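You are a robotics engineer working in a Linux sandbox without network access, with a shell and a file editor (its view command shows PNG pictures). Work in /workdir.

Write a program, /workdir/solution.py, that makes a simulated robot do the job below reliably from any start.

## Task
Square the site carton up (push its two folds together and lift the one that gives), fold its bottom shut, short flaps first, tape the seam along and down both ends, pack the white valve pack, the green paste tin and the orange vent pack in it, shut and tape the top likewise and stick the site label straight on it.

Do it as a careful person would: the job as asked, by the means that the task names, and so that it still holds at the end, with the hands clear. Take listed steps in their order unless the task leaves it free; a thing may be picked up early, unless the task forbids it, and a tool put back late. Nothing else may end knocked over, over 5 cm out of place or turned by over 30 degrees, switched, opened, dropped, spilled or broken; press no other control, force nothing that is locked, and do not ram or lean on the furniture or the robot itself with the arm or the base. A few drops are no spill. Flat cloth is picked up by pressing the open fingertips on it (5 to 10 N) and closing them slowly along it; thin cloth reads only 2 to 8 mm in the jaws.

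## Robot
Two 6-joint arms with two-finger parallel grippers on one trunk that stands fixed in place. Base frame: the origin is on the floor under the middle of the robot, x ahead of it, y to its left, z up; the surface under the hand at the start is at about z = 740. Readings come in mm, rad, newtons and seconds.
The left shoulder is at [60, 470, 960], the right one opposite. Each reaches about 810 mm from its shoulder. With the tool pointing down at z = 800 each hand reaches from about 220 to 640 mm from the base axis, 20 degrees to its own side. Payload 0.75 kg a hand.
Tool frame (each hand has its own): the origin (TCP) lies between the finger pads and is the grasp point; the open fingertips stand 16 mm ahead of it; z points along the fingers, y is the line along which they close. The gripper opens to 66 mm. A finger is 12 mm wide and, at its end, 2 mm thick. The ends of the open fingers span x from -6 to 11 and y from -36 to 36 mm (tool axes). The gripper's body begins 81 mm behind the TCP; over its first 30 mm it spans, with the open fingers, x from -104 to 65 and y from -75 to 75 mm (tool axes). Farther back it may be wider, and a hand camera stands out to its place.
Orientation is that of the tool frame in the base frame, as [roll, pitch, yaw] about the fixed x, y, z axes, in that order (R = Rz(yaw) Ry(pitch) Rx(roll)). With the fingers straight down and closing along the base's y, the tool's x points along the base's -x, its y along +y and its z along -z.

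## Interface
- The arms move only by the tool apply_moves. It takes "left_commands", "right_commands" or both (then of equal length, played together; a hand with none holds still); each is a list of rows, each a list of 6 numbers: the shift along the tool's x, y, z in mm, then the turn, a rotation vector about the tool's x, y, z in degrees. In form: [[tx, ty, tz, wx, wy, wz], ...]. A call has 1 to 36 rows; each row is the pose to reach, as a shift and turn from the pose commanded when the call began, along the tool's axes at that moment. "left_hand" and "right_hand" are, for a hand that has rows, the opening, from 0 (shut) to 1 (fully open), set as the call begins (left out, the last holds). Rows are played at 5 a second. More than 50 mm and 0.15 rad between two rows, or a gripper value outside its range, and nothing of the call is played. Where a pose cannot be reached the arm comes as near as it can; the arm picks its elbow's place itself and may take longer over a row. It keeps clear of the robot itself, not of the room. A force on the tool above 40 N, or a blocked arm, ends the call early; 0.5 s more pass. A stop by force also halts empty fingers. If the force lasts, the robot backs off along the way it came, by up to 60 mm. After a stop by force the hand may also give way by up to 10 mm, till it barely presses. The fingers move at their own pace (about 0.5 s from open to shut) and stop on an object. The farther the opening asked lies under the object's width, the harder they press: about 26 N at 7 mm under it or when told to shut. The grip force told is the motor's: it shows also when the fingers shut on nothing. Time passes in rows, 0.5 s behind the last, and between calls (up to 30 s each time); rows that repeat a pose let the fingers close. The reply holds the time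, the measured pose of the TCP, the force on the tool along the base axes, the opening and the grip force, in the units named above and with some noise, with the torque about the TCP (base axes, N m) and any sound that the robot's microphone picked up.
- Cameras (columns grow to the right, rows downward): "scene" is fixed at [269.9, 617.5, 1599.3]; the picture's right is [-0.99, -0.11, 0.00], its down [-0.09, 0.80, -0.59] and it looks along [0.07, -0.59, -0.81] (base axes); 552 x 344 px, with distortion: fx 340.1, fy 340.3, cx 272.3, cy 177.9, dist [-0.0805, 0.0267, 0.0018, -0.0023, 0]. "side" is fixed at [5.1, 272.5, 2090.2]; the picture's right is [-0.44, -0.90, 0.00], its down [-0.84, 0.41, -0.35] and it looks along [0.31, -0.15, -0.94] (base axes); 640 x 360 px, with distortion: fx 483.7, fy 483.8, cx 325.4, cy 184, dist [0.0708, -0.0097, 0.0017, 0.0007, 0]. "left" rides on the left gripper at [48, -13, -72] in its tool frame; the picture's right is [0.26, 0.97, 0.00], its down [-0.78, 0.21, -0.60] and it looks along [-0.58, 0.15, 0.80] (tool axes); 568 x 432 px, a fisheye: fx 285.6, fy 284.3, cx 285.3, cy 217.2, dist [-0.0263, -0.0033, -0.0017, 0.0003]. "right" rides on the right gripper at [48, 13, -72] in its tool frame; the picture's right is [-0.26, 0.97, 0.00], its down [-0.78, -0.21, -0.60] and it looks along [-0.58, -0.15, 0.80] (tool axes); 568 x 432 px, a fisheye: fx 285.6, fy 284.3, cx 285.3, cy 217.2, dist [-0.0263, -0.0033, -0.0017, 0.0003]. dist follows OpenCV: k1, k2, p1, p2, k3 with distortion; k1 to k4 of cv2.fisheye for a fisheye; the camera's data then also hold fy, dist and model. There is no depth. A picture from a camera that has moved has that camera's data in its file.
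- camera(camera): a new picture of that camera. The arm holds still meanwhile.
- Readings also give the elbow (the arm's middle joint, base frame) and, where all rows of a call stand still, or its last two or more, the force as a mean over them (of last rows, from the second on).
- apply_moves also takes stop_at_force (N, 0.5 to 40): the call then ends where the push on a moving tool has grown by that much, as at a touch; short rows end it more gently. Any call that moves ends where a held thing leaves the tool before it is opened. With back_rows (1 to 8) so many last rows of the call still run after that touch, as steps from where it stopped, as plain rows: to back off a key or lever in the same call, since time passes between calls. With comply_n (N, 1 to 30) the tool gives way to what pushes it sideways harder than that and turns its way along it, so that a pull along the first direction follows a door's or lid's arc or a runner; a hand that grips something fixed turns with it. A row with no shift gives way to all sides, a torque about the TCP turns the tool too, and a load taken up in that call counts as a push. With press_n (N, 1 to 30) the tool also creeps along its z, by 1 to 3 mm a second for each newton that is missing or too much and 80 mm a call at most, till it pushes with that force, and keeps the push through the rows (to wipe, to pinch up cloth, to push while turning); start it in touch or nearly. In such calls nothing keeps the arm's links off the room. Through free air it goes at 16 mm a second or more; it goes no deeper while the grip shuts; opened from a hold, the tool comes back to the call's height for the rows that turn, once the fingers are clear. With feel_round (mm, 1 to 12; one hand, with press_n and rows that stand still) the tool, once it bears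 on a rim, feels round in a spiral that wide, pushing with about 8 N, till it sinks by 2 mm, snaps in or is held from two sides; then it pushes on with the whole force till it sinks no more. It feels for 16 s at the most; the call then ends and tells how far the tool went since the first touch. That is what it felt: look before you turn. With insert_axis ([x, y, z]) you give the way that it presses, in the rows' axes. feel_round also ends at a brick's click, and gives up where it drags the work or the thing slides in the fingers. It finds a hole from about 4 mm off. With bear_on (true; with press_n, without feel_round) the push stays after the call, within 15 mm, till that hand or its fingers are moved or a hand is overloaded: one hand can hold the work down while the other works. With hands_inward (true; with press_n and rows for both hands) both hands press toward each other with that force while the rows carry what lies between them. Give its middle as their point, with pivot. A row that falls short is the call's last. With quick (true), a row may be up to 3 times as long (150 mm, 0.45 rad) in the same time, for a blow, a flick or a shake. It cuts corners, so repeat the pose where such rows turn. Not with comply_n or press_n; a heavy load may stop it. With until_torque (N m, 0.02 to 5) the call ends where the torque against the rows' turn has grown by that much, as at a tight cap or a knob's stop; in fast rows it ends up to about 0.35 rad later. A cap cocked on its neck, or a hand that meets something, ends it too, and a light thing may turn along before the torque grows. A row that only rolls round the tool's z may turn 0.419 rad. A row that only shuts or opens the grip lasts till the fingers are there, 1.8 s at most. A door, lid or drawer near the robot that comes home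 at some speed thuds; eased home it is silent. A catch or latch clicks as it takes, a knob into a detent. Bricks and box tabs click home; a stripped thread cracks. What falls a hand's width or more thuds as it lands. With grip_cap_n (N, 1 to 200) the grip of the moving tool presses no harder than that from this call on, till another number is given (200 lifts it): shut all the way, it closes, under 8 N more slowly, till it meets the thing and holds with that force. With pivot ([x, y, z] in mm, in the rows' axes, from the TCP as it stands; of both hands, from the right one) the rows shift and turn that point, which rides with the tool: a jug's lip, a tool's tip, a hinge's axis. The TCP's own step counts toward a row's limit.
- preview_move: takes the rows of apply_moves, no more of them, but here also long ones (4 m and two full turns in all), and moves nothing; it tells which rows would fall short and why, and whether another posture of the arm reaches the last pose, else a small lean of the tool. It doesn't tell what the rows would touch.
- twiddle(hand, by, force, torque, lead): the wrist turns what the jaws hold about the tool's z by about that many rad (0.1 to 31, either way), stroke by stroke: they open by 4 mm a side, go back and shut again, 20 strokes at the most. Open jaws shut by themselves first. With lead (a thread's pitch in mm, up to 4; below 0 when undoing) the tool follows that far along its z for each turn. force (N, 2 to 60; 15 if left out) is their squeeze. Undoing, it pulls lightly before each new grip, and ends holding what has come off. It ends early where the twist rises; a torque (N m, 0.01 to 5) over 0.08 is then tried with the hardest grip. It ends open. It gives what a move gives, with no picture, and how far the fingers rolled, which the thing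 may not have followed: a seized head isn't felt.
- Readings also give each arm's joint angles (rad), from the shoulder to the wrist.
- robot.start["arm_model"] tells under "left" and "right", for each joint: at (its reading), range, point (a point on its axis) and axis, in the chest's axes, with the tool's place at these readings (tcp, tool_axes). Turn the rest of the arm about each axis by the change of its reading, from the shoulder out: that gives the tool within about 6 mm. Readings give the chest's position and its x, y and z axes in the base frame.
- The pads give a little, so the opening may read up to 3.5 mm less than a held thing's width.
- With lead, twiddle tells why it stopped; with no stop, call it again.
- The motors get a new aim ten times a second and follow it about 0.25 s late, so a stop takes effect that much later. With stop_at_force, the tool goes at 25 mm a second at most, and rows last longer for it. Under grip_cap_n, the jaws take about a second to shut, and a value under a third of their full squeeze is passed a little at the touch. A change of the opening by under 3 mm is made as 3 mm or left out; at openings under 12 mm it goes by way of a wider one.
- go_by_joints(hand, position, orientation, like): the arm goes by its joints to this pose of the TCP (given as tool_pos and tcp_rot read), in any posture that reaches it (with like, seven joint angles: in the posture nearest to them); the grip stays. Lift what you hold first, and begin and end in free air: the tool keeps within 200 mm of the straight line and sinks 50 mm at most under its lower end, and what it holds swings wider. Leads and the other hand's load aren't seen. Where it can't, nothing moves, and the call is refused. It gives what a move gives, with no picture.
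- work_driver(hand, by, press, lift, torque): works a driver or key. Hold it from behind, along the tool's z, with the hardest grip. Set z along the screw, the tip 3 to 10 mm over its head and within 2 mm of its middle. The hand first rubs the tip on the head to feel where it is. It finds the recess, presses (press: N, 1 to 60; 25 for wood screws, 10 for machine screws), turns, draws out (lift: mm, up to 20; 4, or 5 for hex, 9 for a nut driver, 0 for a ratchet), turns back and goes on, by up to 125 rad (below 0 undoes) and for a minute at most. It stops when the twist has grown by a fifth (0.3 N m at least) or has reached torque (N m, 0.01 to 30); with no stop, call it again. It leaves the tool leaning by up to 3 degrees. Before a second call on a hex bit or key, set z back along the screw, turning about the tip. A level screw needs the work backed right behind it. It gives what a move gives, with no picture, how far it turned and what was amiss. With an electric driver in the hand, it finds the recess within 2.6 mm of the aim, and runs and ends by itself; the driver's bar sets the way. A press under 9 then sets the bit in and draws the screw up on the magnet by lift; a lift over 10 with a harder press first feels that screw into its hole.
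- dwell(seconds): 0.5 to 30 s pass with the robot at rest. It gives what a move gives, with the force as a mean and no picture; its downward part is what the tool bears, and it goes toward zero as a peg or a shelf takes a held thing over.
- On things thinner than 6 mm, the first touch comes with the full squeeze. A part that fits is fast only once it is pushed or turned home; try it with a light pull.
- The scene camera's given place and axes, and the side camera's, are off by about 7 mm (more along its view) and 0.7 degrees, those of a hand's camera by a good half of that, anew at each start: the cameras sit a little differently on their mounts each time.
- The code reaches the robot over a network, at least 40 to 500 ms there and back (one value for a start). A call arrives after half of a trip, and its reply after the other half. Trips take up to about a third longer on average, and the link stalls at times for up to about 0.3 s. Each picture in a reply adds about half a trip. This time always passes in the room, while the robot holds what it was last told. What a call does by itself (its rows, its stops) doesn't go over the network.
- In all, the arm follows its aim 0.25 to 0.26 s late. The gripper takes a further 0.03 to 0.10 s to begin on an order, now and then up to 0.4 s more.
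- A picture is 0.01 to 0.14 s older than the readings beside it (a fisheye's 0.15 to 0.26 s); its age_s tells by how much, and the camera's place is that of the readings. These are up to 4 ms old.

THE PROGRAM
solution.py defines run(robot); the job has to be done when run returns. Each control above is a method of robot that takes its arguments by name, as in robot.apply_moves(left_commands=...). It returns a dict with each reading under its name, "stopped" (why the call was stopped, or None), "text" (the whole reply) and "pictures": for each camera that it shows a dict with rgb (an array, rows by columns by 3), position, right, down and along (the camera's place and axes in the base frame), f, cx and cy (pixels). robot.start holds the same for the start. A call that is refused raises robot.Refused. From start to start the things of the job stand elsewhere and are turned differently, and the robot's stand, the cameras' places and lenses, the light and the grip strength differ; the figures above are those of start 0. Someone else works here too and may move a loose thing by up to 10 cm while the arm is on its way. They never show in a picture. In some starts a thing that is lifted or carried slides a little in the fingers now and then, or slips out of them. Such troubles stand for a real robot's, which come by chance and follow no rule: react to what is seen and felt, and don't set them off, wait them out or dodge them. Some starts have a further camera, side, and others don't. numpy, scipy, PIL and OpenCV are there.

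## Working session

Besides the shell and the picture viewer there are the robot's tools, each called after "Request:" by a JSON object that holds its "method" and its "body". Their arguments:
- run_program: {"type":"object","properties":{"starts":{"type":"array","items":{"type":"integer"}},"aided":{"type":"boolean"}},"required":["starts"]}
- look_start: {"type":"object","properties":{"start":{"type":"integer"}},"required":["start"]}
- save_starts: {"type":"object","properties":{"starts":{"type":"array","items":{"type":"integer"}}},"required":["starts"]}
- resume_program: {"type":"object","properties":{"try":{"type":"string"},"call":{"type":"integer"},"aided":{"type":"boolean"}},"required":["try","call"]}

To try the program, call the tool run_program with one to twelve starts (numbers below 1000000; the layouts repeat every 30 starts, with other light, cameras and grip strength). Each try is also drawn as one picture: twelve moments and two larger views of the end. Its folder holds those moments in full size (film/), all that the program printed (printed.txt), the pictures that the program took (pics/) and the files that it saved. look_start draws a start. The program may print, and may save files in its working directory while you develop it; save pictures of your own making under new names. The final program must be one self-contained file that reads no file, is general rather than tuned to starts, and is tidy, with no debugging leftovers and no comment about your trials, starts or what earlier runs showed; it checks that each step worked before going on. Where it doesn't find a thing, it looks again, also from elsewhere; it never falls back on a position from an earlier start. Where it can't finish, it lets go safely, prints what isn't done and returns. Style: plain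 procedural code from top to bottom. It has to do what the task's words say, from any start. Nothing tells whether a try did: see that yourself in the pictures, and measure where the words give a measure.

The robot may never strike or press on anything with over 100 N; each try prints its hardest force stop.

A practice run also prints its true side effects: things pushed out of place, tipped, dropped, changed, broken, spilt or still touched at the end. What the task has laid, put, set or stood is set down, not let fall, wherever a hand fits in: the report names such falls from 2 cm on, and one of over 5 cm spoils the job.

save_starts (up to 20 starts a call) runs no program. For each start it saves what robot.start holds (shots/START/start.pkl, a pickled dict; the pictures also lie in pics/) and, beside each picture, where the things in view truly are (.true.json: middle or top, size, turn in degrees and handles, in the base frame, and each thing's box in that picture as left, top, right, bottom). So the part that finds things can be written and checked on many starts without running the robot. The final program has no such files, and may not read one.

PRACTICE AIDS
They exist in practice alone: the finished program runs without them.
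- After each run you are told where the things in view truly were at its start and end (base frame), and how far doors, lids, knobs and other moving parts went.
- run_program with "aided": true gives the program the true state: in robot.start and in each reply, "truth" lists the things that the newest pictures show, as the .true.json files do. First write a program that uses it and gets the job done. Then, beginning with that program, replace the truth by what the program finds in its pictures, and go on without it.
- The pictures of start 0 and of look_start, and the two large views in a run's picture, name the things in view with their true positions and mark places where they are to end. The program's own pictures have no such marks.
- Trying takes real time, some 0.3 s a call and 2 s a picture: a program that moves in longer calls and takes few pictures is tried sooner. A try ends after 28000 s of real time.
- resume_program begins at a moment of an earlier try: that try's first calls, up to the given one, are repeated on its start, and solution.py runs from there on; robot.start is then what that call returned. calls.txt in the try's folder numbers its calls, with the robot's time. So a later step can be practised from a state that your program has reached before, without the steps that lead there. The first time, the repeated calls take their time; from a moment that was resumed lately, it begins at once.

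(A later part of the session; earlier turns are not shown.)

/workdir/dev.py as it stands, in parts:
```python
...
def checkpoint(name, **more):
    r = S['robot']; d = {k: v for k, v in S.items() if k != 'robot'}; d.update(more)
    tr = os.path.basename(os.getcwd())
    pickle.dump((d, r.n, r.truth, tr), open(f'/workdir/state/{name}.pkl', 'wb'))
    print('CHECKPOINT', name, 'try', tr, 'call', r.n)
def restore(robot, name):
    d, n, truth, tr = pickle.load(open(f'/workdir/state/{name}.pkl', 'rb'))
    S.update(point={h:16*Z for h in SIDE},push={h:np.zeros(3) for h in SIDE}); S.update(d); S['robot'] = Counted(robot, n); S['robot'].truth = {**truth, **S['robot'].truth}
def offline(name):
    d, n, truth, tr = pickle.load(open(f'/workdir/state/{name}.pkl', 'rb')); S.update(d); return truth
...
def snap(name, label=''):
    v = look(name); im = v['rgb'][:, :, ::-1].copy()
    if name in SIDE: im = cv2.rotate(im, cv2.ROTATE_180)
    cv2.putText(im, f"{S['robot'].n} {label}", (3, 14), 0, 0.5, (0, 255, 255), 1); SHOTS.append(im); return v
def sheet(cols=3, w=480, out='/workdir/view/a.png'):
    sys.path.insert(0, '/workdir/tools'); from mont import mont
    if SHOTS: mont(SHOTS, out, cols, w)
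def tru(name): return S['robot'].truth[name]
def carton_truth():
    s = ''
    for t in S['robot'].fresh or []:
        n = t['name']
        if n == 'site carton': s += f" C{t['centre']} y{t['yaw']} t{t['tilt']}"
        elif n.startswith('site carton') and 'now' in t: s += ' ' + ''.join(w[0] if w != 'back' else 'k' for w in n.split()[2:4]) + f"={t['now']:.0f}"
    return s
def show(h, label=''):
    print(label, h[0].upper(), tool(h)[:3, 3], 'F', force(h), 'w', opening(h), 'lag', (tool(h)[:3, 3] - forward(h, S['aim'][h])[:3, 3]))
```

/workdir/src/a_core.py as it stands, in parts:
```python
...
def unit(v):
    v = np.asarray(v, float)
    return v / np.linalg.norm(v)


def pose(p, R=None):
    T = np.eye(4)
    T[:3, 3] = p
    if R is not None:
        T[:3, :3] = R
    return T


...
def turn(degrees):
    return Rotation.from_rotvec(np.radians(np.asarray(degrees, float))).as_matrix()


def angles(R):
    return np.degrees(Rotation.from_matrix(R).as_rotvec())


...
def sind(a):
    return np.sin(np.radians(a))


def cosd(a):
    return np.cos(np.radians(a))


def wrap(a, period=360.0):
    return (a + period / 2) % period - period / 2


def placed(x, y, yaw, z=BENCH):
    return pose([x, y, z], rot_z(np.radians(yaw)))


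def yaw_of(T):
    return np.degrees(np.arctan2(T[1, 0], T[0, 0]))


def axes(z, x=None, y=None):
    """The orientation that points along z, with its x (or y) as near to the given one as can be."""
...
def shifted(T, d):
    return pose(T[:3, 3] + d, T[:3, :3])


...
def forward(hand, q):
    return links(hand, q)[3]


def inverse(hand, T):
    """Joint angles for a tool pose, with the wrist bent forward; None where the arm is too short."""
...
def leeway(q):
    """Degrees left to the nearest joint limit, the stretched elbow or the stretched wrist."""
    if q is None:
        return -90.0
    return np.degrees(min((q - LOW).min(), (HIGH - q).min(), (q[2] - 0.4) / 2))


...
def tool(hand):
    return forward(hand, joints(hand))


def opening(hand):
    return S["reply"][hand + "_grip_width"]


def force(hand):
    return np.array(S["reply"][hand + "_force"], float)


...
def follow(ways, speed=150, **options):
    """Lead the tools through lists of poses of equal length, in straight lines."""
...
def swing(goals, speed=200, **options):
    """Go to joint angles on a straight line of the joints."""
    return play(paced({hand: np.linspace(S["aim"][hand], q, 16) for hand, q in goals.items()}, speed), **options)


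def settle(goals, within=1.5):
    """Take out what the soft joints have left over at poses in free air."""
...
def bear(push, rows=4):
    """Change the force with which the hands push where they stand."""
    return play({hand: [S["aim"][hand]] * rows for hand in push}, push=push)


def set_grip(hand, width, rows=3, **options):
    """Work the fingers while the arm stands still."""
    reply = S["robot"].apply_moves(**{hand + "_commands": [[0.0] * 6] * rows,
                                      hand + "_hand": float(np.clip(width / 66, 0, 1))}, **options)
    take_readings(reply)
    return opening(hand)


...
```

```bash
cd /workdir
cat > solution.py <<'E'
import sys; sys.path.insert(0,'/workdir')
from dev import *
def run(robot):
    restore(robot,'sq4'); tip=tip_at
    def C():
        t=tru('site carton'); return placed(*t['centre'][:2],t['yaw'])
    def ang():
        S['robot'].camera(camera='scene'); print('   ',carton_truth()[:90]); return tru('site carton left wall')['now']
    def V(Cn,th,w=24,back=0,tilt=None):
        u=Cn[:3,0]; corner=at(Cn,[110+150*cosd(th),0,3.5+150*sind(th)])
        b=-u*cosd(th/2)-Z*sind(th/2)
        corner=corner-b*3.5/sind(th/2)*0.8
        t=min(90-th/2,60) if tilt is None else tilt
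        return tip(corner+b*((w/2)/np.tan(np.radians(th/2))-back),axes(-u*sind(t)-Z*cosd(t),x=-Cn[:3,1])),b
    Cn=C(); th=29
    T,b=V(Cn,th,back=70); follow({'right':[T]},80,grip={'right':24})
    T,b=V(Cn,th,back=22); follow({'right':[T]},40); show('right'); snap('scene')
    Cn=shifted(Cn,[0,8,0])
    follow({'right':[V(Cn,a,back=max(0,(60-a)*0.6))[0] for a in np.linspace(35,80,8)]},40,push={'right':3*V(Cn,80)[1]}); show('right'); ang(); snap('scene')
    bear({'right':-5*Z+1*Y})
    follow({'left':[shifted(tool('left'),[0,15,10]),shifted(tool('left'),[-60,90,190])]},80); ang(); Cn=C()
    for top in (110,140,168):
        a0=tru('site carton left wall')['now']
        follow({'right':[V(Cn,a)[0] for a in np.linspace(a0,top,8)[1:]]},40,push={'right':-4*Z}); show('right',top); a=ang(); snap('scene',top)
        back=max(top-65,72)
        follow({'right':[V(Cn,a)[0] for a in np.linspace(top,back,8)[1:]]},40,push={'right':-3*Z}); show('right',back); a=ang(); Cn=C()
    follow({'right':[shifted(tool('right'),[0,-80,60])]},40); ang(); snap('scene')
    S['robot'].dwell(seconds=15); ang()
    checkpoint('ov4')
    sheet()
E
```

```text
(no output)
```

Request:
{"method": "resume_program", "body": {"try": "013_start4", "call": 94, "aided": true}}

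```text
start 4: the program ran to its end; ended at 251 s after 30 calls; force stops 3, the hardest at 40 N; side effects: none; picture: runs/014_start4/film.png
truly, at the start (base frame, mm): site carton middle [415.0, -75.0, 742.0], turned -90.0 degrees; white valve pack middle [558.0, 272.0, 759.0], turned -89.0 degrees; site carton inside top [370.0, -75.0, 818.0], turned -90.0 degrees; green paste tin middle [315.0, 92.0, 758.0], turned 2.0 degrees; orange vent pack middle [402.0, 265.0, 756.0], turned -163.0 degrees; site label middle [530.0, 150.0, 815.0], turned -90.0 degrees; label feeder middle [556.0, 150.0, 777.0], turned -90.0 degrees; site carton left bottom flap middle [330.0, -40.0, 748.0], turned to 0.0 degrees (shut 90.0, open 0.0); site carton front bottom flap middle [326.0, -75.0, 742.0], turned to 0.0 degrees (shut 90.0, open 0.0); site carton back bottom flap middle [326.0, -225.0, 751.0], turned to 0.0 degrees (shut 90.0, open 0.0); site carton left wall middle [415.0, -40.0, 748.0], turned to 2.0 degrees (shut 90.0, open 0.0); site carton right bottom flap middle [330.0, -260.0, 744.0], turned to -0.0 degrees (shut 90.0, open 0.0); site carton back wall middle [415.0, -225.0, 751.0], turned to 178.0 degrees (shut 90.0, open 0.0); site carton right wall middle [415.0, -260.0, 744.0], turned to 2.0 degrees (shut 90.0, open 0.0); site carton left top flap middle [500.0, -40.0, 748.0], turned to 0.0 degrees (shut 90.0, open 0.0); site carton front top flap middle [504.0, -75.0, 742.0], turned to 0.0 degrees (shut 90.0, open 0.0)
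truly, at the end (base frame, mm): site carton middle [407.0, -35.0, 742.0], turned -89.0 degrees; white valve pack middle [558.0, 272.0, 759.0], turned -89.0 degrees; site carton inside top [362.0, -36.0, 818.0], turned -89.0 degrees; green paste tin middle [315.0, 125.0, 758.0], turned 9.0 degrees; orange vent pack middle [402.0, 265.0, 756.0], turned -163.0 degrees; site label middle [530.0, 151.0, 815.0], turned -91.0 degrees; site carton back wall middle [407.0, -32.0, 895.0], turned to 88.8 degrees (shut 90.0, open 0.0); site carton back top flap middle [495.0, -31.0, 900.0], turned to -7.4 degrees (shut 90.0, open 0.0); site carton right wall middle [408.0, -146.0, 819.0], turned to 91.2 degrees (shut 90.0, open 0.0); site carton right top flap middle [493.0, -144.0, 819.0], turned to 0.4 degrees (shut 90.0, open 0.0); site carton left bottom flap middle [321.0, 76.0, 819.0], turned to 1.3 degrees (shut 90.0, open 0.0); site carton back bottom flap middle [318.0, -33.0, 895.0], turned to 0.1 degrees (shut 90.0, open 0.0); site carton left wall middle [406.0, 78.0, 819.0], turned to 91.2 degrees (shut 90.0, open 0.0); site carton right bottom flap middle [323.0, -146.0, 819.0], turned to 0.2 degrees (shut 90.0, open 0.0); site carton left top flap middle [490.0, 71.0, 819.0], turned to 12.0 degrees (shut 90.0, open 0.0); site carton front top flap middle [496.0, -34.0, 742.0], turned to 1.1 degrees (shut 90.0, open 0.0)
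truly, parts that move: site carton left bottom flap turns from 90 (shut) to 0 (open) degrees: 0 at the start, -0.1 to 1.4 on the way, 1.3 at the end; site carton front bottom flap turns from 90 (shut) to 0 (open) degrees: 0 at the start, 0 to 1.3 on the way, 1.2 at the end; site carton back bottom flap turns from 90 (shut) to 0 (open) degrees: 0 at the start, 0 to 0.1 on the way, 0.1 at the end; site carton left wall turns from 90 (shut) to 0 (open) degrees: 2 at the start, 2 to 135 on the way, 91.2 at the end; site carton right bottom flap turns from 90 (shut) to 0 (open) degrees: -0 at the start, -0 to 0.4 on the way, 0.2 at the end; site carton back wall turns from 90 (shut) to 0 (open) degrees: 178 at the start, 45 to 178 on the way, 88.8 at the end; site carton right wall turns from 90 (shut) to 0 (open) degrees: 2 at the start, 2 to 135 on the way, 91.2 at the end; site carton left top flap turns from 90 (shut) to 0 (open) degrees: 0 at the start, -0.3 to 26.6 on the way, 12 at the end
 R [ 431.8 -296.8  821.3] F [ 2.9 -0.4  2.7] w 24.1 lag [0. 0. 0.]
 R [ 428.9 -191.7  896.1] F [-0.5 -5.8 -0.3] w 24.4 lag [ 4.1 -4.3  1. ]
     C[420.0, -52.0, 743.0] y-86.0 t0 lw=82 rw=82 lb=-0 rt=0 kw=98 rb=0 lt=-0 fb=1 kt=-0 kb=0
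     C[409.0, -30.0, 756.0] y-85.0 t6 rw=80 kw=100 rt=0 rb=0 kt=-0 lb=-0 kb=0 lw=80 lt=3 ft=1
110 R [416.9 -95.1 892.7] F [-6.7 -6.2  3.4] w 25.2 lag [ 2.2 -0.3 -0.8]
     C[413.0, -36.0, 757.0] y-89.0 t8 rw=121 lb=0 rt=0 kw=59 rb=0 lw=121 kt=-1 kb=0 ft=1 fb=1
72 R [ 423.2 -186.3  895.2] F [-0.3 -1.  13.4] w 25.9 lag [0.3 2.8 6.6]
     C[411.0, -36.0, 755.0] y-90.0 t6 rw=84 rt=0 kw=96 rb=0 lb=0 kt=-1 kb=0 lw=84 ft=2 lt=1
  [call 109 stopped: stopped in row 29 (right hand): the force on the tool passed its limit at 40 N (the readings are fro ]
140 R [420.3 -53.3 875.4] F [4.5 2.4 4.7] w 24.4 lag [0. 0. 0.]
     C[414.0, -33.0, 753.0] y-91.0 t6 rw=135 kw=45 rt=0 kb=0 lb=1 rb=0 kt=-20 ft=1 lw=135 fb=1
75 R [ 411.2 -186.6  896.8] F [0.7 1.6 3.5] w 24.4 lag [0.2 2.2 5.4]
     C[407.0, -40.0, 742.0] y-91.0 t0 rw=86 rt=0 rb=0 kw=94 lb=1 kt=-7 kb=0 lw=86 ft=1 lt=11
  [call 115 stopped: stopped in row 11 (right hand): the force on the tool passed its limit at 40 N (the readings are fro ]
168 R [424.3 -55.4 872.8] F [5.8 4.5 5. ] w 24.8 lag [0. 0. 0.]
     C[408.0, -46.0, 746.0] y-90.0 t2 rw=135 kw=45 rt=0 kt=-20 kb=0 rb=0 lb=1 ft=1 lw=135 fb=1
  [call 118 stopped: stopped in row 8 (right hand): the force on the tool passed its limit at 40 N (the readings are from ]
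103 R [438.2 -46.7 874.8] F [2.7 0.6 4.4] w 24.4 lag [0. 0. 0.]
     C[401.0, -41.0, 748.0] y-92.0 t3 rw=135 rt=0 kw=45 kt=-19 kb=0 lb=1 ft=1 rb=0 lw=135 lt=2
     C[407.0, -35.0, 742.0] y-89.0 t0 kw=89 kt=-7 rw=91 rt=0 lb=1 kb=0 lw=91 rb=0 lt=12 ft=1
     C[407.0, -35.0, 742.0] y-89.0 t0 kw=89 kt=-7 rw=91 rt=0 lb=1 kb=0 lw=91 rb=0 lt=12 ft=1
CHECKPOINT ov4 try 014_start4 call 124
```

View /workdir/view/a.png

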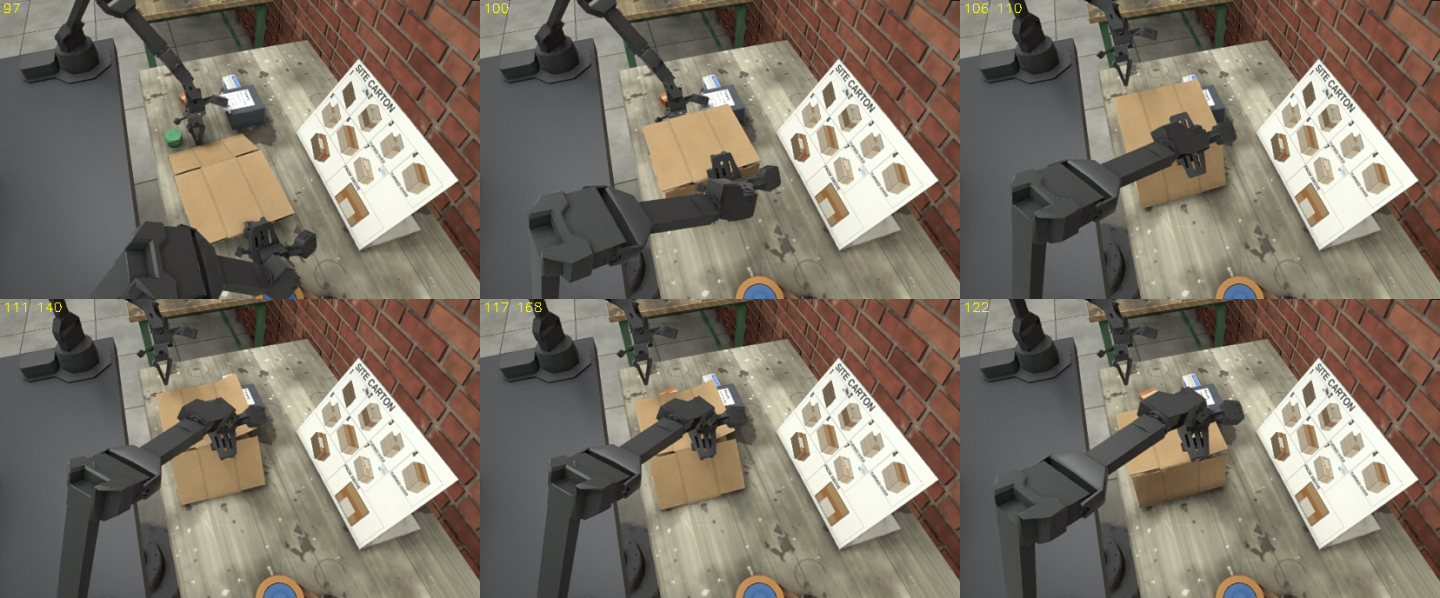

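```bash
cd /workdir && cat runs/014_start4/calls.txt | tail -32 | cut -c1-200
```

```text
93 180.3 s dwell
94 180.5 s camera
95 183.2 s apply_moves
96 185.7 s apply_moves
97 185.9 s camera
98 191.2 s apply_moves
99 191.4 s camera
100 191.7 s camera
101 193.3 s apply_moves
102 197.2 s apply_moves
103 197.4 s camera
104 201.4 s apply_moves
105 201.6 s camera
106 201.9 s camera
107 206.2 s apply_moves
108 206.4 s camera
109 213.0 s apply_moves
110 213.2 s camera
111 213.5 s camera
112 219.7 s apply_moves
113 219.9 s camera
114 224.5 s apply_moves
115 227.3 s apply_moves
116 227.5 s camera
117 227.8 s camera
118 230.2 s apply_moves
119 230.4 s camera
120 234.2 s apply_moves
121 234.4 s camera
122 234.7 s camera
123 250.5 s dwell
124 250.7 s camera
```

```bash
cd /workdir
cat >> dev.py <<'E'
def look_from(hand, target, way, dist, up=None):
    """tool pose whose camera looks at target along way"""
    best=None
    for roll in range(0,360,15):
        R=axes(way,x=turn(unit(way)*roll)@np.cross(way,[0.3,0.1,1.0]))
        T=pose(np.array(target)-unit(way)*dist,R)@inv(S['mount'][hand]); q=inverse(hand,T)
        if leeway(q)>5:
            sc=T[2,3]+0.5*at(T,[0,0,-200])[2]-20*abs(q-S['aim'][hand]).max()
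            if best is None or sc>best[0]: best=(sc,q)
    return best and best[1]
def gunpose():
    t=tru('blue tape gun'); return placed(*t['centre'][:2],t['yaw'],t['centre'][2])
E
cat > solution.py <<'E'
import sys; sys.path.insert(0,'/workdir')
from dev import *
def run(robot):
    restore(robot,'ov4')
    print(tru('blue tape gun')); G=gunpose()
    follow({'right':[shifted(tool('right'),[0,-60,100])]},100,grip={'right':66})
    vs=[]
    for tgt,way,d in (([70,-10,0],[0,0,-1],230),([110,-25,0],[0.2,0.8,-0.7],200),([100,-10,0],[0.2,-0.6,-0.8],210),([-60,-10,0],[0.5,0.6,-0.8],210)):
        q=look_from('right',at(G,tgt),G[:3,:3]@way,d)
        if q is None: print('no'); continue
        print(forward('right',q)[:3,3])
        swing({'right':(q+S['aim']['right'])/2-[0,0.25,0,0,0,0]}); swing({'right':q}); vs.append(snap('right'))
    pickle.dump(vs,open('/workdir/state/gunviews.pkl','wb'))
    sheet(2,800)
E
```

```text
(no output)
```

Request:
{"method": "resume_program", "body": {"try": "014_start4", "call": 124, "aided": true}}

```text
start 4: the program ran to its end; ended at 279 s after 17 calls; force stops 3, the hardest at 40 N; side effects: none; picture: runs/015_start4/film.png
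truly, at the start (base frame, mm): site carton middle [415.0, -75.0, 742.0], turned -90.0 degrees; white valve pack middle [558.0, 272.0, 759.0], turned -89.0 degrees; site carton inside top [370.0, -75.0, 818.0], turned -90.0 degrees; green paste tin middle [315.0, 92.0, 758.0], turned 2.0 degrees; orange vent pack middle [402.0, 265.0, 756.0], turned -163.0 degrees; site label middle [530.0, 150.0, 815.0], turned -90.0 degrees; label feeder middle [556.0, 150.0, 777.0], turned -90.0 degrees; site carton left bottom flap middle [330.0, -40.0, 748.0], turned to 0.0 degrees (shut 90.0, open 0.0); site carton front bottom flap middle [326.0, -75.0, 742.0], turned to 0.0 degrees (shut 90.0, open 0.0); site carton back bottom flap middle [326.0, -225.0, 751.0], turned to 0.0 degrees (shut 90.0, open 0.0); site carton left wall middle [415.0, -40.0, 748.0], turned to 2.0 degrees (shut 90.0, open 0.0); site carton right bottom flap middle [330.0, -260.0, 744.0], turned to -0.0 degrees (shut 90.0, open 0.0); site carton back wall middle [415.0, -225.0, 751.0], turned to 178.0 degrees (shut 90.0, open 0.0); site carton right wall middle [415.0, -260.0, 744.0], turned to 2.0 degrees (shut 90.0, open 0.0); site carton left top flap middle [500.0, -40.0, 748.0], turned to 0.0 degrees (shut 90.0, open 0.0); site carton front top flap middle [504.0, -75.0, 742.0], turned to 0.0 degrees (shut 90.0, open 0.0)
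truly, at the end (base frame, mm): site carton middle [407.0, -35.0, 742.0], turned -89.0 degrees; white valve pack middle [558.0, 272.0, 759.0], turned -89.0 degrees; site carton inside top [362.0, -36.0, 818.0], turned -89.0 degrees; green paste tin middle [315.0, 125.0, 758.0], turned 9.0 degrees; orange vent pack middle [402.0, 265.0, 756.0], turned -163.0 degrees; site label middle [530.0, 151.0, 815.0], turned -91.0 degrees; site carton left bottom flap middle [321.0, 76.0, 819.0], turned to 1.3 degrees (shut 90.0, open 0.0); site carton left wall middle [406.0, 78.0, 819.0], turned to 91.2 degrees (shut 90.0, open 0.0); blue tape gun middle [419.0, -481.0, 769.0], turned 10.0 degrees; site carton back bottom flap middle [318.0, -33.0, 895.0], turned to 0.1 degrees (shut 90.0, open 0.0); site carton back wall middle [407.0, -32.0, 895.0], turned to 88.8 degrees (shut 90.0, open 0.0); site carton left top flap middle [490.0, 71.0, 819.0], turned to 12.0 degrees (shut 90.0, open 0.0); site carton back top flap middle [495.0, -31.0, 900.0], turned to -7.4 degrees (shut 90.0, open 0.0); site carton front bottom flap middle [318.0, -36.0, 742.0], turned to 1.1 degrees (shut 90.0, open 0.0); label feeder middle [556.0, 151.0, 777.0], turned -91.0 degrees; site carton front top flap middle [496.0, -34.0, 742.0], turned to 1.1 degrees (shut 90.0, open 0.0)
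truly, parts that move: site carton left bottom flap turns from 90 (shut) to 0 (open) degrees: 0 at the start, -0.1 to 1.4 on the way, 1.3 at the end; site carton front bottom flap turns from 90 (shut) to 0 (open) degrees: 0 at the start, 0 to 1.3 on the way, 1.1 at the end; site carton back bottom flap turns from 90 (shut) to 0 (open) degrees: 0 at the start, 0 to 0.1 on the way, 0.1 at the end; site carton left wall turns from 90 (shut) to 0 (open) degrees: 2 at the start, 2 to 135 on the way, 91.2 at the end; site carton right bottom flap turns from 90 (shut) to 0 (open) degrees: -0 at the start, -0 to 0.4 on the way, 0.2 at the end; site carton back wall turns from 90 (shut) to 0 (open) degrees: 178 at the start, 45 to 178 on the way, 88.8 at the end; site carton right wall turns from 90 (shut) to 0 (open) degrees: 2 at the start, 2 to 135 on the way, 91.2 at the end; site carton left top flap turns from 90 (shut) to 0 (open) degrees: 0 at the start, -0.3 to 27.5 on the way, 12 at the end
{'name': 'blue tape gun', 'centre': [419.0, -481.0, 769.0], 'size': [307.0, 125.0, 58.0], 'yaw': 10.0, 'tilt': 0, 'foot_top_z': [740.0, 798.0], 'handles': [[330.0, -514.0, 769.0]], 'call': 95}
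[ 491.9 -471.3  920.2]
[ 518.3 -576.1  849.9]
[ 485.9 -396.7  870.3]
[ 310.7 -575.6  864.7]
```

View /workdir/view/a.png

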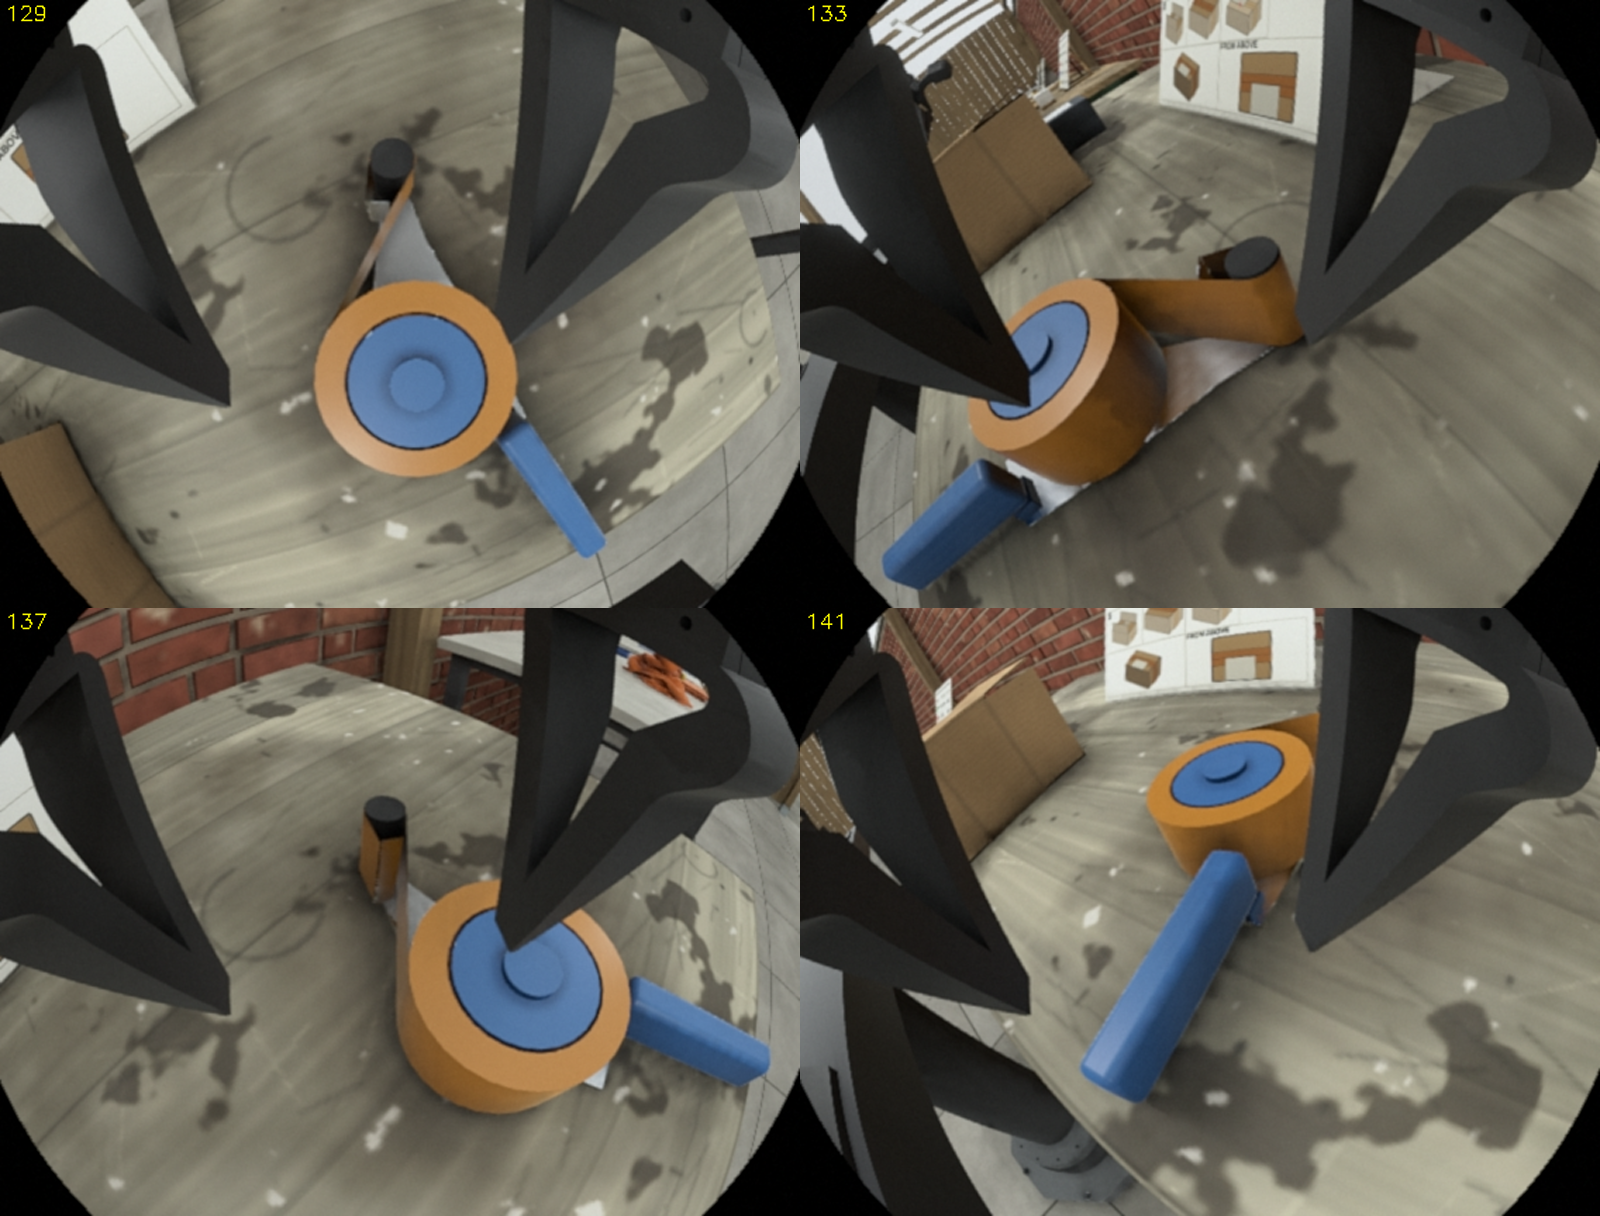

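```bash
cd /workdir && cat > exp.py <<'E'
from dev import *
offline('ov4')
def grasp(s,sign,x=-62,z=-2):
    zt=np.array([sind(s),0,-cosd(s)]); xt=sign*np.array([cosd(s),0,sind(s)])
    return pose([x,-18,z],axes(zt,x=xt))
def gun_at(pt,fwd,p):
    xg=fwd*cosd(p)-Z*sind(p); yg=fwd*sind(p)+Z*cosd(p); R=np.column_stack([xg,yg,np.cross(xg,yg)])
    return pose(pt-R@[141,-50,0],R)
for s in (20,45):
  for sign in (1,-1):
    g=grasp(s,sign)
    print('s',s,'A' if sign>0 else 'B','pick',[ (lambda q:None if q is None else np.degrees(q).round())(inverse('right',placed(x,y,a,769)@g)) for x,y,a in((419,-481,10),(575,-430,33),(390,-650,1))])
    for c in ((400,-60),(420,-140)):
      for d in (-60,-30,0,30,60):
        f=np.array([cosd(d),sind(d),0]); qs=[]
        for top in (920,848):
          for u,h,p in((125,-45,85),(125,12,85),(0,12,65),(-125,12,45),(-125,-50,45),(-135,-50,70)):
            qs.append(inverse('right',gun_at(np.r_[c,top+h]+f*u,f,p)@g))
        if any(q is None for q in qs): print('  ',c,d,'unreach'); continue
        qs=np.degrees(qs); print('  ',c,d,'lee',min(leeway(np.radians(q)) for q in qs).round(),'q4',qs[:,3].min().round(),qs[:,3].max().round(),'q5',qs[:,4].min().round(),qs[:,4].max().round(),'q6',(qs[:,5]%360).min().round(),(qs[:,5]%360).max().round(), 'q3',qs[:,2].min().round())
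E
python3 exp.py
```

```text
s 20 A pick [array([-12.,  14., 145.,  74.,   8.,  85.]), array([ -6.,  34., 104.,  26.,  29., 119.]), array([-45.,  19., 136.,  52.,  18.,  85.])]
   (400, -60) -60 lee 0.0 q4 -147.0 -51.0 q5 11.0 75.0 q6 27.0 147.0 q3 24.0
   (400, -60) -30 lee 9.0 q4 -139.0 103.0 q5 9.0 48.0 q6 35.0 282.0 q3 88.0
   (400, -60) 0 lee -1.0 q4 -176.0 129.0 q5 9.0 68.0 q6 116.0 282.0 q3 46.0
   (400, -60) 30 unreach
   (400, -60) 60 unreach
   (420, -140) -60 lee -1.0 q4 -94.0 169.0 q5 5.0 67.0 q6 47.0 332.0 q3 70.0
   (420, -140) -30 lee 5.0 q4 -141.0 163.0 q5 5.0 49.0 q6 62.0 290.0 q3 91.0
   (420, -140) 0 lee 9.0 q4 68.0 166.0 q5 10.0 75.0 q6 141.0 276.0 q3 51.0
   (420, -140) 30 unreach
   (420, -140) 60 unreach
s 20 B pick [array([-12.,  14., 145.,  74.,   8., -95.]), array([ -6.,  34., 104.,  26.,  29., -61.]), array([-45.,  19., 136.,  52.,  18., -95.])]
   (400, -60) -60 lee 0.0 q4 -147.0 -51.0 q5 11.0 75.0 q6 207.0 327.0 q3 24.0
   (400, -60) -30 lee 9.0 q4 -139.0 103.0 q5 9.0 48.0 q6 58.0 296.0 q3 88.0
   (400, -60) 0 lee -1.0 q4 -176.0 129.0 q5 9.0 68.0 q6 17.0 311.0 q3 46.0
   (400, -60) 30 unreach
   (400, -60) 60 unreach
   (420, -140) -60 lee 5.0 q4 -94.0 169.0 q5 5.0 67.0 q6 4.0 274.0 q3 70.0
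   (420, -140) -30 lee 5.0 q4 -141.0 163.0 q5 5.0 49.0 q6 59.0 350.0 q3 91.0
   (420, -140) 0 lee 9.0 q4 68.0 166.0 q5 10.0 75.0 q6 21.0 336.0 q3 51.0
   (420, -140) 30 unreach
   (420, -140) 60 unreach
s 45 A pick [array([-22.,  24., 156., 149.,  46.,  -1.]), array([-14.,  35., 117., 100.,  31.,  42.]), array([-58.,  26., 144., 111.,  40.,  14.])]
   (400, -60) -60 unreach
   (400, -60) -30 lee 20.0 q4 -69.0 30.0 q5 36.0 70.0 q6 4.0 325.0 q3 63.0
   (400, -60) 0 unreach
   (400, -60) 30 unreach
   (400, -60) 60 unreach
   (420, -140) -60 unreach
   (420, -140) -30 lee 23.0 q4 -75.0 38.0 q5 29.0 65.0 q6 3.0 354.0 q3 69.0
   (420, -140) 0 unreach
   (420, -140) 30 unreach
   (420, -140) 60 unreach
s 45 B pick [array([-22.,  24., 156., 149.,  46., 179.]), array([ -14.,   35.,  117.,  100.,   31., -138.]), array([ -58.,   26.,  144.,  111.,   40., -166.])]
   (400, -60) -60 unreach
   (400, -60) -30 lee -1.0 q4 -69.0 30.0 q5 36.0 70.0 q6 131.0 230.0 q3 63.0
   (400, -60) 0 unreach
   (400, -60) 30 unreach
   (400, -60) 60 unreach
   (420, -140) -60 unreach
   (420, -140) -30 lee -2.0 q4 -75.0 38.0 q5 29.0 65.0 q6 116.0 239.0 q3 69.0
   (420, -140) 0 unreach
   (420, -140) 30 unreach
   (420, -140) 60 unreach
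```

```bash
cd /workdir && cat >> dev.py <<'E'
def gun_true(cam='right'):
    """full pose of the gun from the truth (centre, handle, yaw, tilt), started from the expected one"""
    S['robot'].camera(camera=cam); t=tru('blue tape gun')
    if t['call']!=S['robot'].n: S['robot'].camera(camera='scene'); t=tru('blue tape gun')
    R0=(tool('right')@inv(S['grasp']))[:3,:3]; c=np.array(t['centre']); h=np.array(t['handles'][0])-c
    def res(w):
        R=turn(w)@R0
        return np.r_[(R@[-93,-18,0]-h)/0.5,(np.degrees(np.arccos(np.clip(R[2,2],-1,1)))-t['tilt'])/0.4,wrap(yaw_of(R)-t['yaw'])*np.hypot(*R[:2,0])/0.4,w/50]
    return pose(c,turn(least_squares(res,np.zeros(3)).x)@R0)
def slip(label=''):
    G=gun_true(); E=tool('right')@inv(S['grasp']); D=inv(E)@G
    print(label,'slip: at grip',at(D,S['grasp'][:3,3])-S['grasp'][:3,3],'rot(gun axes)',angles(D[:3,:3]),'roller',at(G,[141,-50,0]),'w',opening('right'),'F',force('right'),'ff',S['reply']['right_finger_force']); return G
def grasp(s,sign=1,x=-62,z=-2):
    return pose([x,-18,z],axes([sind(s),0,-cosd(s)],x=sign*np.array([cosd(s),0,sind(s)])))
def gun_at(pt,fwd,p):
    xg=fwd*cosd(p)-Z*sind(p); yg=fwd*sind(p)+Z*cosd(p); R=np.column_stack([xg,yg,np.cross(xg,yg)])
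    return pose(pt-R@[141,-50,0],R)
E
cat > solution.py <<'E'
import sys; sys.path.insert(0,'/workdir')
from dev import *
def run(robot):
    restore(robot,'ov4'); G=gunpose()
    follow({'right':[shifted(tool('right'),[0,-60,100])]},100,grip={'right':50})
    g=S['grasp']=grasp(45,x=-58,z=-6); T=G@g
    swing({'right':inverse('right',shifted(T,[0,0,200]))})
    follow({'right':[shifted(T,[0,0,40])]}); settle({'right':shifted(T,[0,0,40])},1); follow({'right':[T]},50); settle({'right':T},1); snap('right')
    print(set_grip('right',0,5)); slip('shut'); snap('right')
    S['load']['right']=(3.0,at(inv(g),[15,-5,0]))
    follow({'right':[shifted(T,[0,0,60])]},40); slip('lifted'); show('right'); snap('scene')
    S['robot'].dwell(seconds=10); slip('10 s')
    follow({'right':[shifted(T,[0,0,250])]},100); slip('high');show('right')
    f=np.array([cosd(-30),sind(-30),0])
    q=inverse('right',gun_at(np.array([520,-380,860.]),f,80)@g); print(np.degrees(q))
    swing({'right':q},120); slip('upright'); show('right'); snap('scene'); snap('right')
    checkpoint('gun4')
    sheet()
E
```

```text
(no output)
```

Request:
{"method": "resume_program", "body": {"try": "014_start4", "call": 124, "aided": true}}

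```text
start 4: the program ran to its end; ended at 306 s after 28 calls; force stops 0; side effects: site gun is still touched; picture: runs/016_start4/film.png
truly, at the start (base frame, mm): site carton middle [415.0, -75.0, 742.0], turned -90.0 degrees; white valve pack middle [558.0, 272.0, 759.0], turned -89.0 degrees; site carton inside top [370.0, -75.0, 818.0], turned -90.0 degrees; green paste tin middle [315.0, 92.0, 758.0], turned 2.0 degrees; orange vent pack middle [402.0, 265.0, 756.0], turned -163.0 degrees; site label middle [530.0, 150.0, 815.0], turned -90.0 degrees; label feeder middle [556.0, 150.0, 777.0], turned -90.0 degrees; site carton left bottom flap middle [330.0, -40.0, 748.0], turned to 0.0 degrees (shut 90.0, open 0.0); site carton front bottom flap middle [326.0, -75.0, 742.0], turned to 0.0 degrees (shut 90.0, open 0.0); site carton back bottom flap middle [326.0, -225.0, 751.0], turned to 0.0 degrees (shut 90.0, open 0.0); site carton left wall middle [415.0, -40.0, 748.0], turned to 2.0 degrees (shut 90.0, open 0.0); site carton right bottom flap middle [330.0, -260.0, 744.0], turned to -0.0 degrees (shut 90.0, open 0.0); site carton back wall middle [415.0, -225.0, 751.0], turned to 178.0 degrees (shut 90.0, open 0.0); site carton right wall middle [415.0, -260.0, 744.0], turned to 2.0 degrees (shut 90.0, open 0.0); site carton left top flap middle [500.0, -40.0, 748.0], turned to 0.0 degrees (shut 90.0, open 0.0); site carton front top flap middle [504.0, -75.0, 742.0], turned to 0.0 degrees (shut 90.0, open 0.0)
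truly, at the end (base frame, mm): site carton middle [407.0, -35.0, 742.0], turned -89.0 degrees; white valve pack middle [558.0, 272.0, 759.0], turned -89.0 degrees; green paste tin middle [315.0, 125.0, 758.0], turned 9.0 degrees; orange vent pack middle [402.0, 265.0, 756.0], turned -163.0 degrees; site label middle [530.0, 151.0, 815.0], turned -91.0 degrees; blue tape gun middle [549.0, -381.0, 1014.0], turned 6.0 degrees; site carton left bottom flap middle [321.0, 76.0, 819.0], turned to 1.3 degrees (shut 90.0, open 0.0); site carton left wall middle [406.0, 78.0, 819.0], turned to 91.2 degrees (shut 90.0, open 0.0); site carton back bottom flap middle [318.0, -33.0, 895.0], turned to 0.1 degrees (shut 90.0, open 0.0); site carton back wall middle [407.0, -32.0, 895.0], turned to 88.8 degrees (shut 90.0, open 0.0); site carton left top flap middle [490.0, 71.0, 819.0], turned to 12.0 degrees (shut 90.0, open 0.0); site carton back top flap middle [495.0, -31.0, 900.0], turned to -7.4 degrees (shut 90.0, open 0.0); site carton front bottom flap middle [318.0, -36.0, 742.0], turned to 1.1 degrees (shut 90.0, open 0.0); label feeder middle [556.0, 151.0, 777.0], turned -91.0 degrees; site carton front top flap middle [496.0, -34.0, 742.0], turned to 1.1 degrees (shut 90.0, open 0.0); site carton right bottom flap middle [323.0, -146.0, 819.0], turned to 0.2 degrees (shut 90.0, open 0.0)
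truly, parts that move: site carton left bottom flap turns from 90 (shut) to 0 (open) degrees: 0 at the start, 0 to 1.3 on the way, 1.3 at the end; site carton front bottom flap turns from 90 (shut) to 0 (open) degrees: 0 at the start, 0 to 1.1 on the way, 1.1 at the end; site carton back bottom flap turns from 90 (shut) to 0 (open) degrees: 0 at the start, 0 to 0.1 on the way, 0.1 at the end; site carton left wall turns from 90 (shut) to 0 (open) degrees: 2 at the start, 2 to 91.2 on the way, 91.2 at the end; site carton right bottom flap turns from 90 (shut) to 0 (open) degrees: -0 at the start, -0 to 0.2 on the way, 0.2 at the end; site carton back wall turns from 90 (shut) to 0 (open) degrees: 178 at the start, 88.8 to 178 on the way, 88.8 at the end; site carton right wall turns from 90 (shut) to 0 (open) degrees: 2 at the start, 2 to 91.2 on the way, 91.2 at the end; site carton left top flap turns from 90 (shut) to 0 (open) degrees: 0 at the start, 0 to 12 on the way, 12 at the end
21.8
shut slip: at grip [ 0.8  1.  -0.1] rot(gun axes) [-0.3 -0.3 -0.1] roller [ 566.4 -506.8  769. ] w 21.8 F [ 2.3 -0.3  0. ] ff 23.4
lifted slip: at grip [2.1 0.8 1.9] rot(gun axes) [0.8 6.5 0.4] roller [ 564.7 -499.9  803.1] w 21.8 F [  4.4  -2.9 -12.7] ff 24.1
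 R [ 362.1 -506.7  819.9] F [  4.4  -2.9 -12.7] w 21.8 lag [0. 0. 0.]
10 s slip: at grip [2.1 0.8 1.9] rot(gun axes) [0.8 6.5 0.4] roller [ 564.7 -499.9  803.1] w 21.8 F [  4.4  -2.9 -12.7] ff 24.1
high slip: at grip [1.8 0.3 2.5] rot(gun axes) [-0.9  5.7 -0. ] roller [ 567.9 -505.7 1000.4] w 21.8 F [ 2.4  0.7 -9.9] ff 24.5
 R [ 365.  -509.6 1011.9] F [ 2.4  0.7 -9.9] w 21.8 lag [0. 0. 0.]
[ -2.1   2.7  98.1  43.3  55.8 -83.9]
upright slip: at grip [-5.7  3.5 -4.8] rot(gun axes) [-0.7  6.7 -0.9] roller [ 532.9 -352.3  868.1] w 21.8 F [-8.4  0.4 -6.4] ff 24.1
 R [ 520.9 -371.4 1062.7] F [-8.4  0.4 -6.4] w 21.8 lag [0. 0. 0.]
CHECKPOINT gun4 try 016_start4 call 152
```

View /workdir/view/a.png

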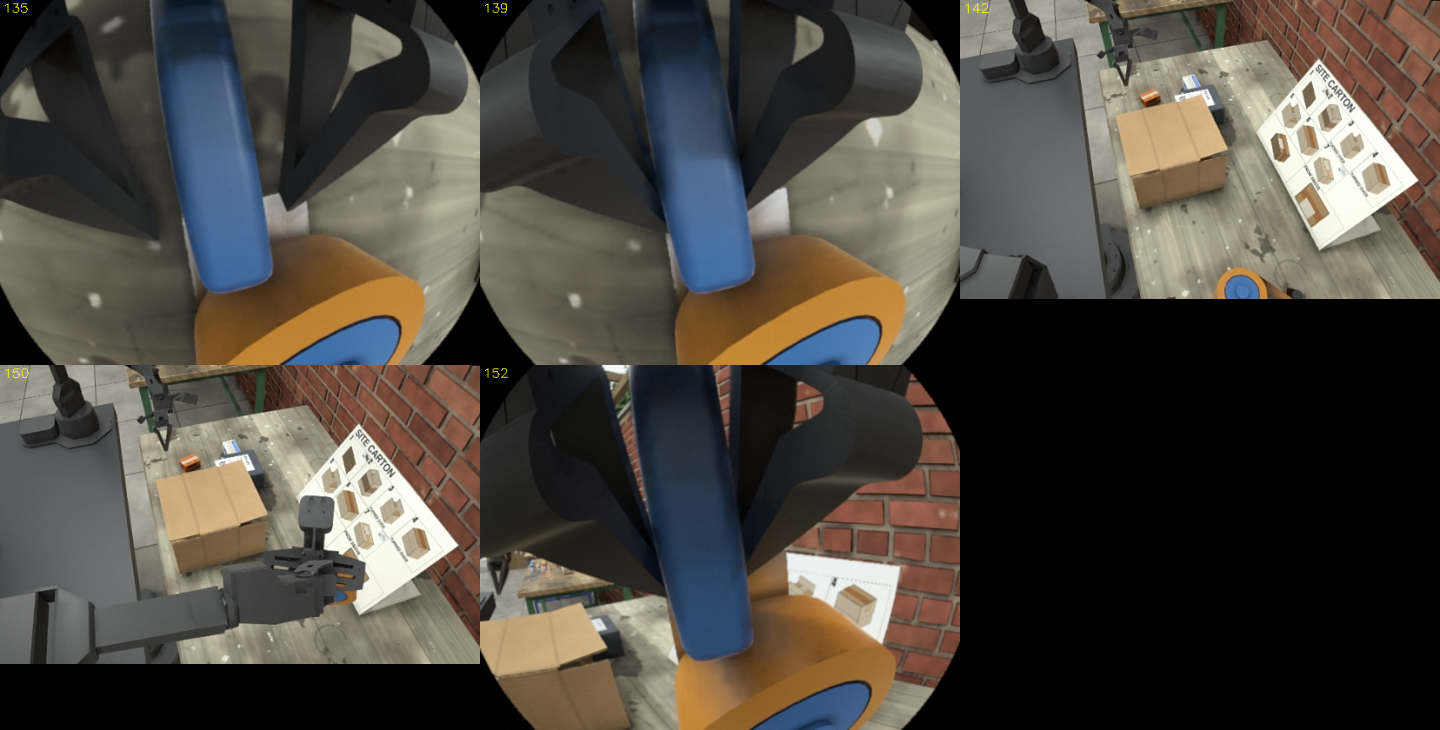

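```bash
cd /workdir
cat > solution.py <<'E'
import sys; sys.path.insert(0,'/workdir')
from dev import *
def run(robot):
    restore(robot,'gun4'); G=gun_true(); g=S['grasp']=inv(G)@tool('right')
    S['load']['right']=(4.0,at(inv(g),[15,-5,0])); S['point']['right']=at(inv(g),[141,-50,0])
    f=np.array([cosd(-30),sind(-30),0]); P=np.array([530,-350,752.5])
    W=lambda u,h,p: gun_at(P+f*u+h*Z,f,p)@g
    q=look_from('left',[460,-320,780],[0.3,-1,-0.75],480); print(q is not None)
    follow({'right':[W(0,25,70)]},80); slip('above')
    follow({'right':[W(0,0,70)]},20,push={'right':0*Z}); bear({'right':-6*Z}); slip('pressed')
    for u in (-20,-60,-110):
        follow({'right':[W(u,0,70)]},30,push={'right':-6*Z}); slip(u); show('right')
    snap('scene'); snap('side')
    print([t for t in S['robot'].fresh if 'tape' in t['name']])
    bear({'right':0*Z})
    follow({'right':[W(-110,30,70)]},30); slip('up'); snap('scene')
    follow({'right':[W(-90,60,90)]},30); slip('up'); snap('scene')
    follow({'right':[W(-80,90,100)]},30); slip('up'); snap('scene')
    follow({'right':[W(-80,160,100)]},30); slip('up'); snap('scene')
    print([t for t in S['robot'].fresh if 'tape' in t['name']])
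    sheet(3,552)
E
```

```text
(no output)
```

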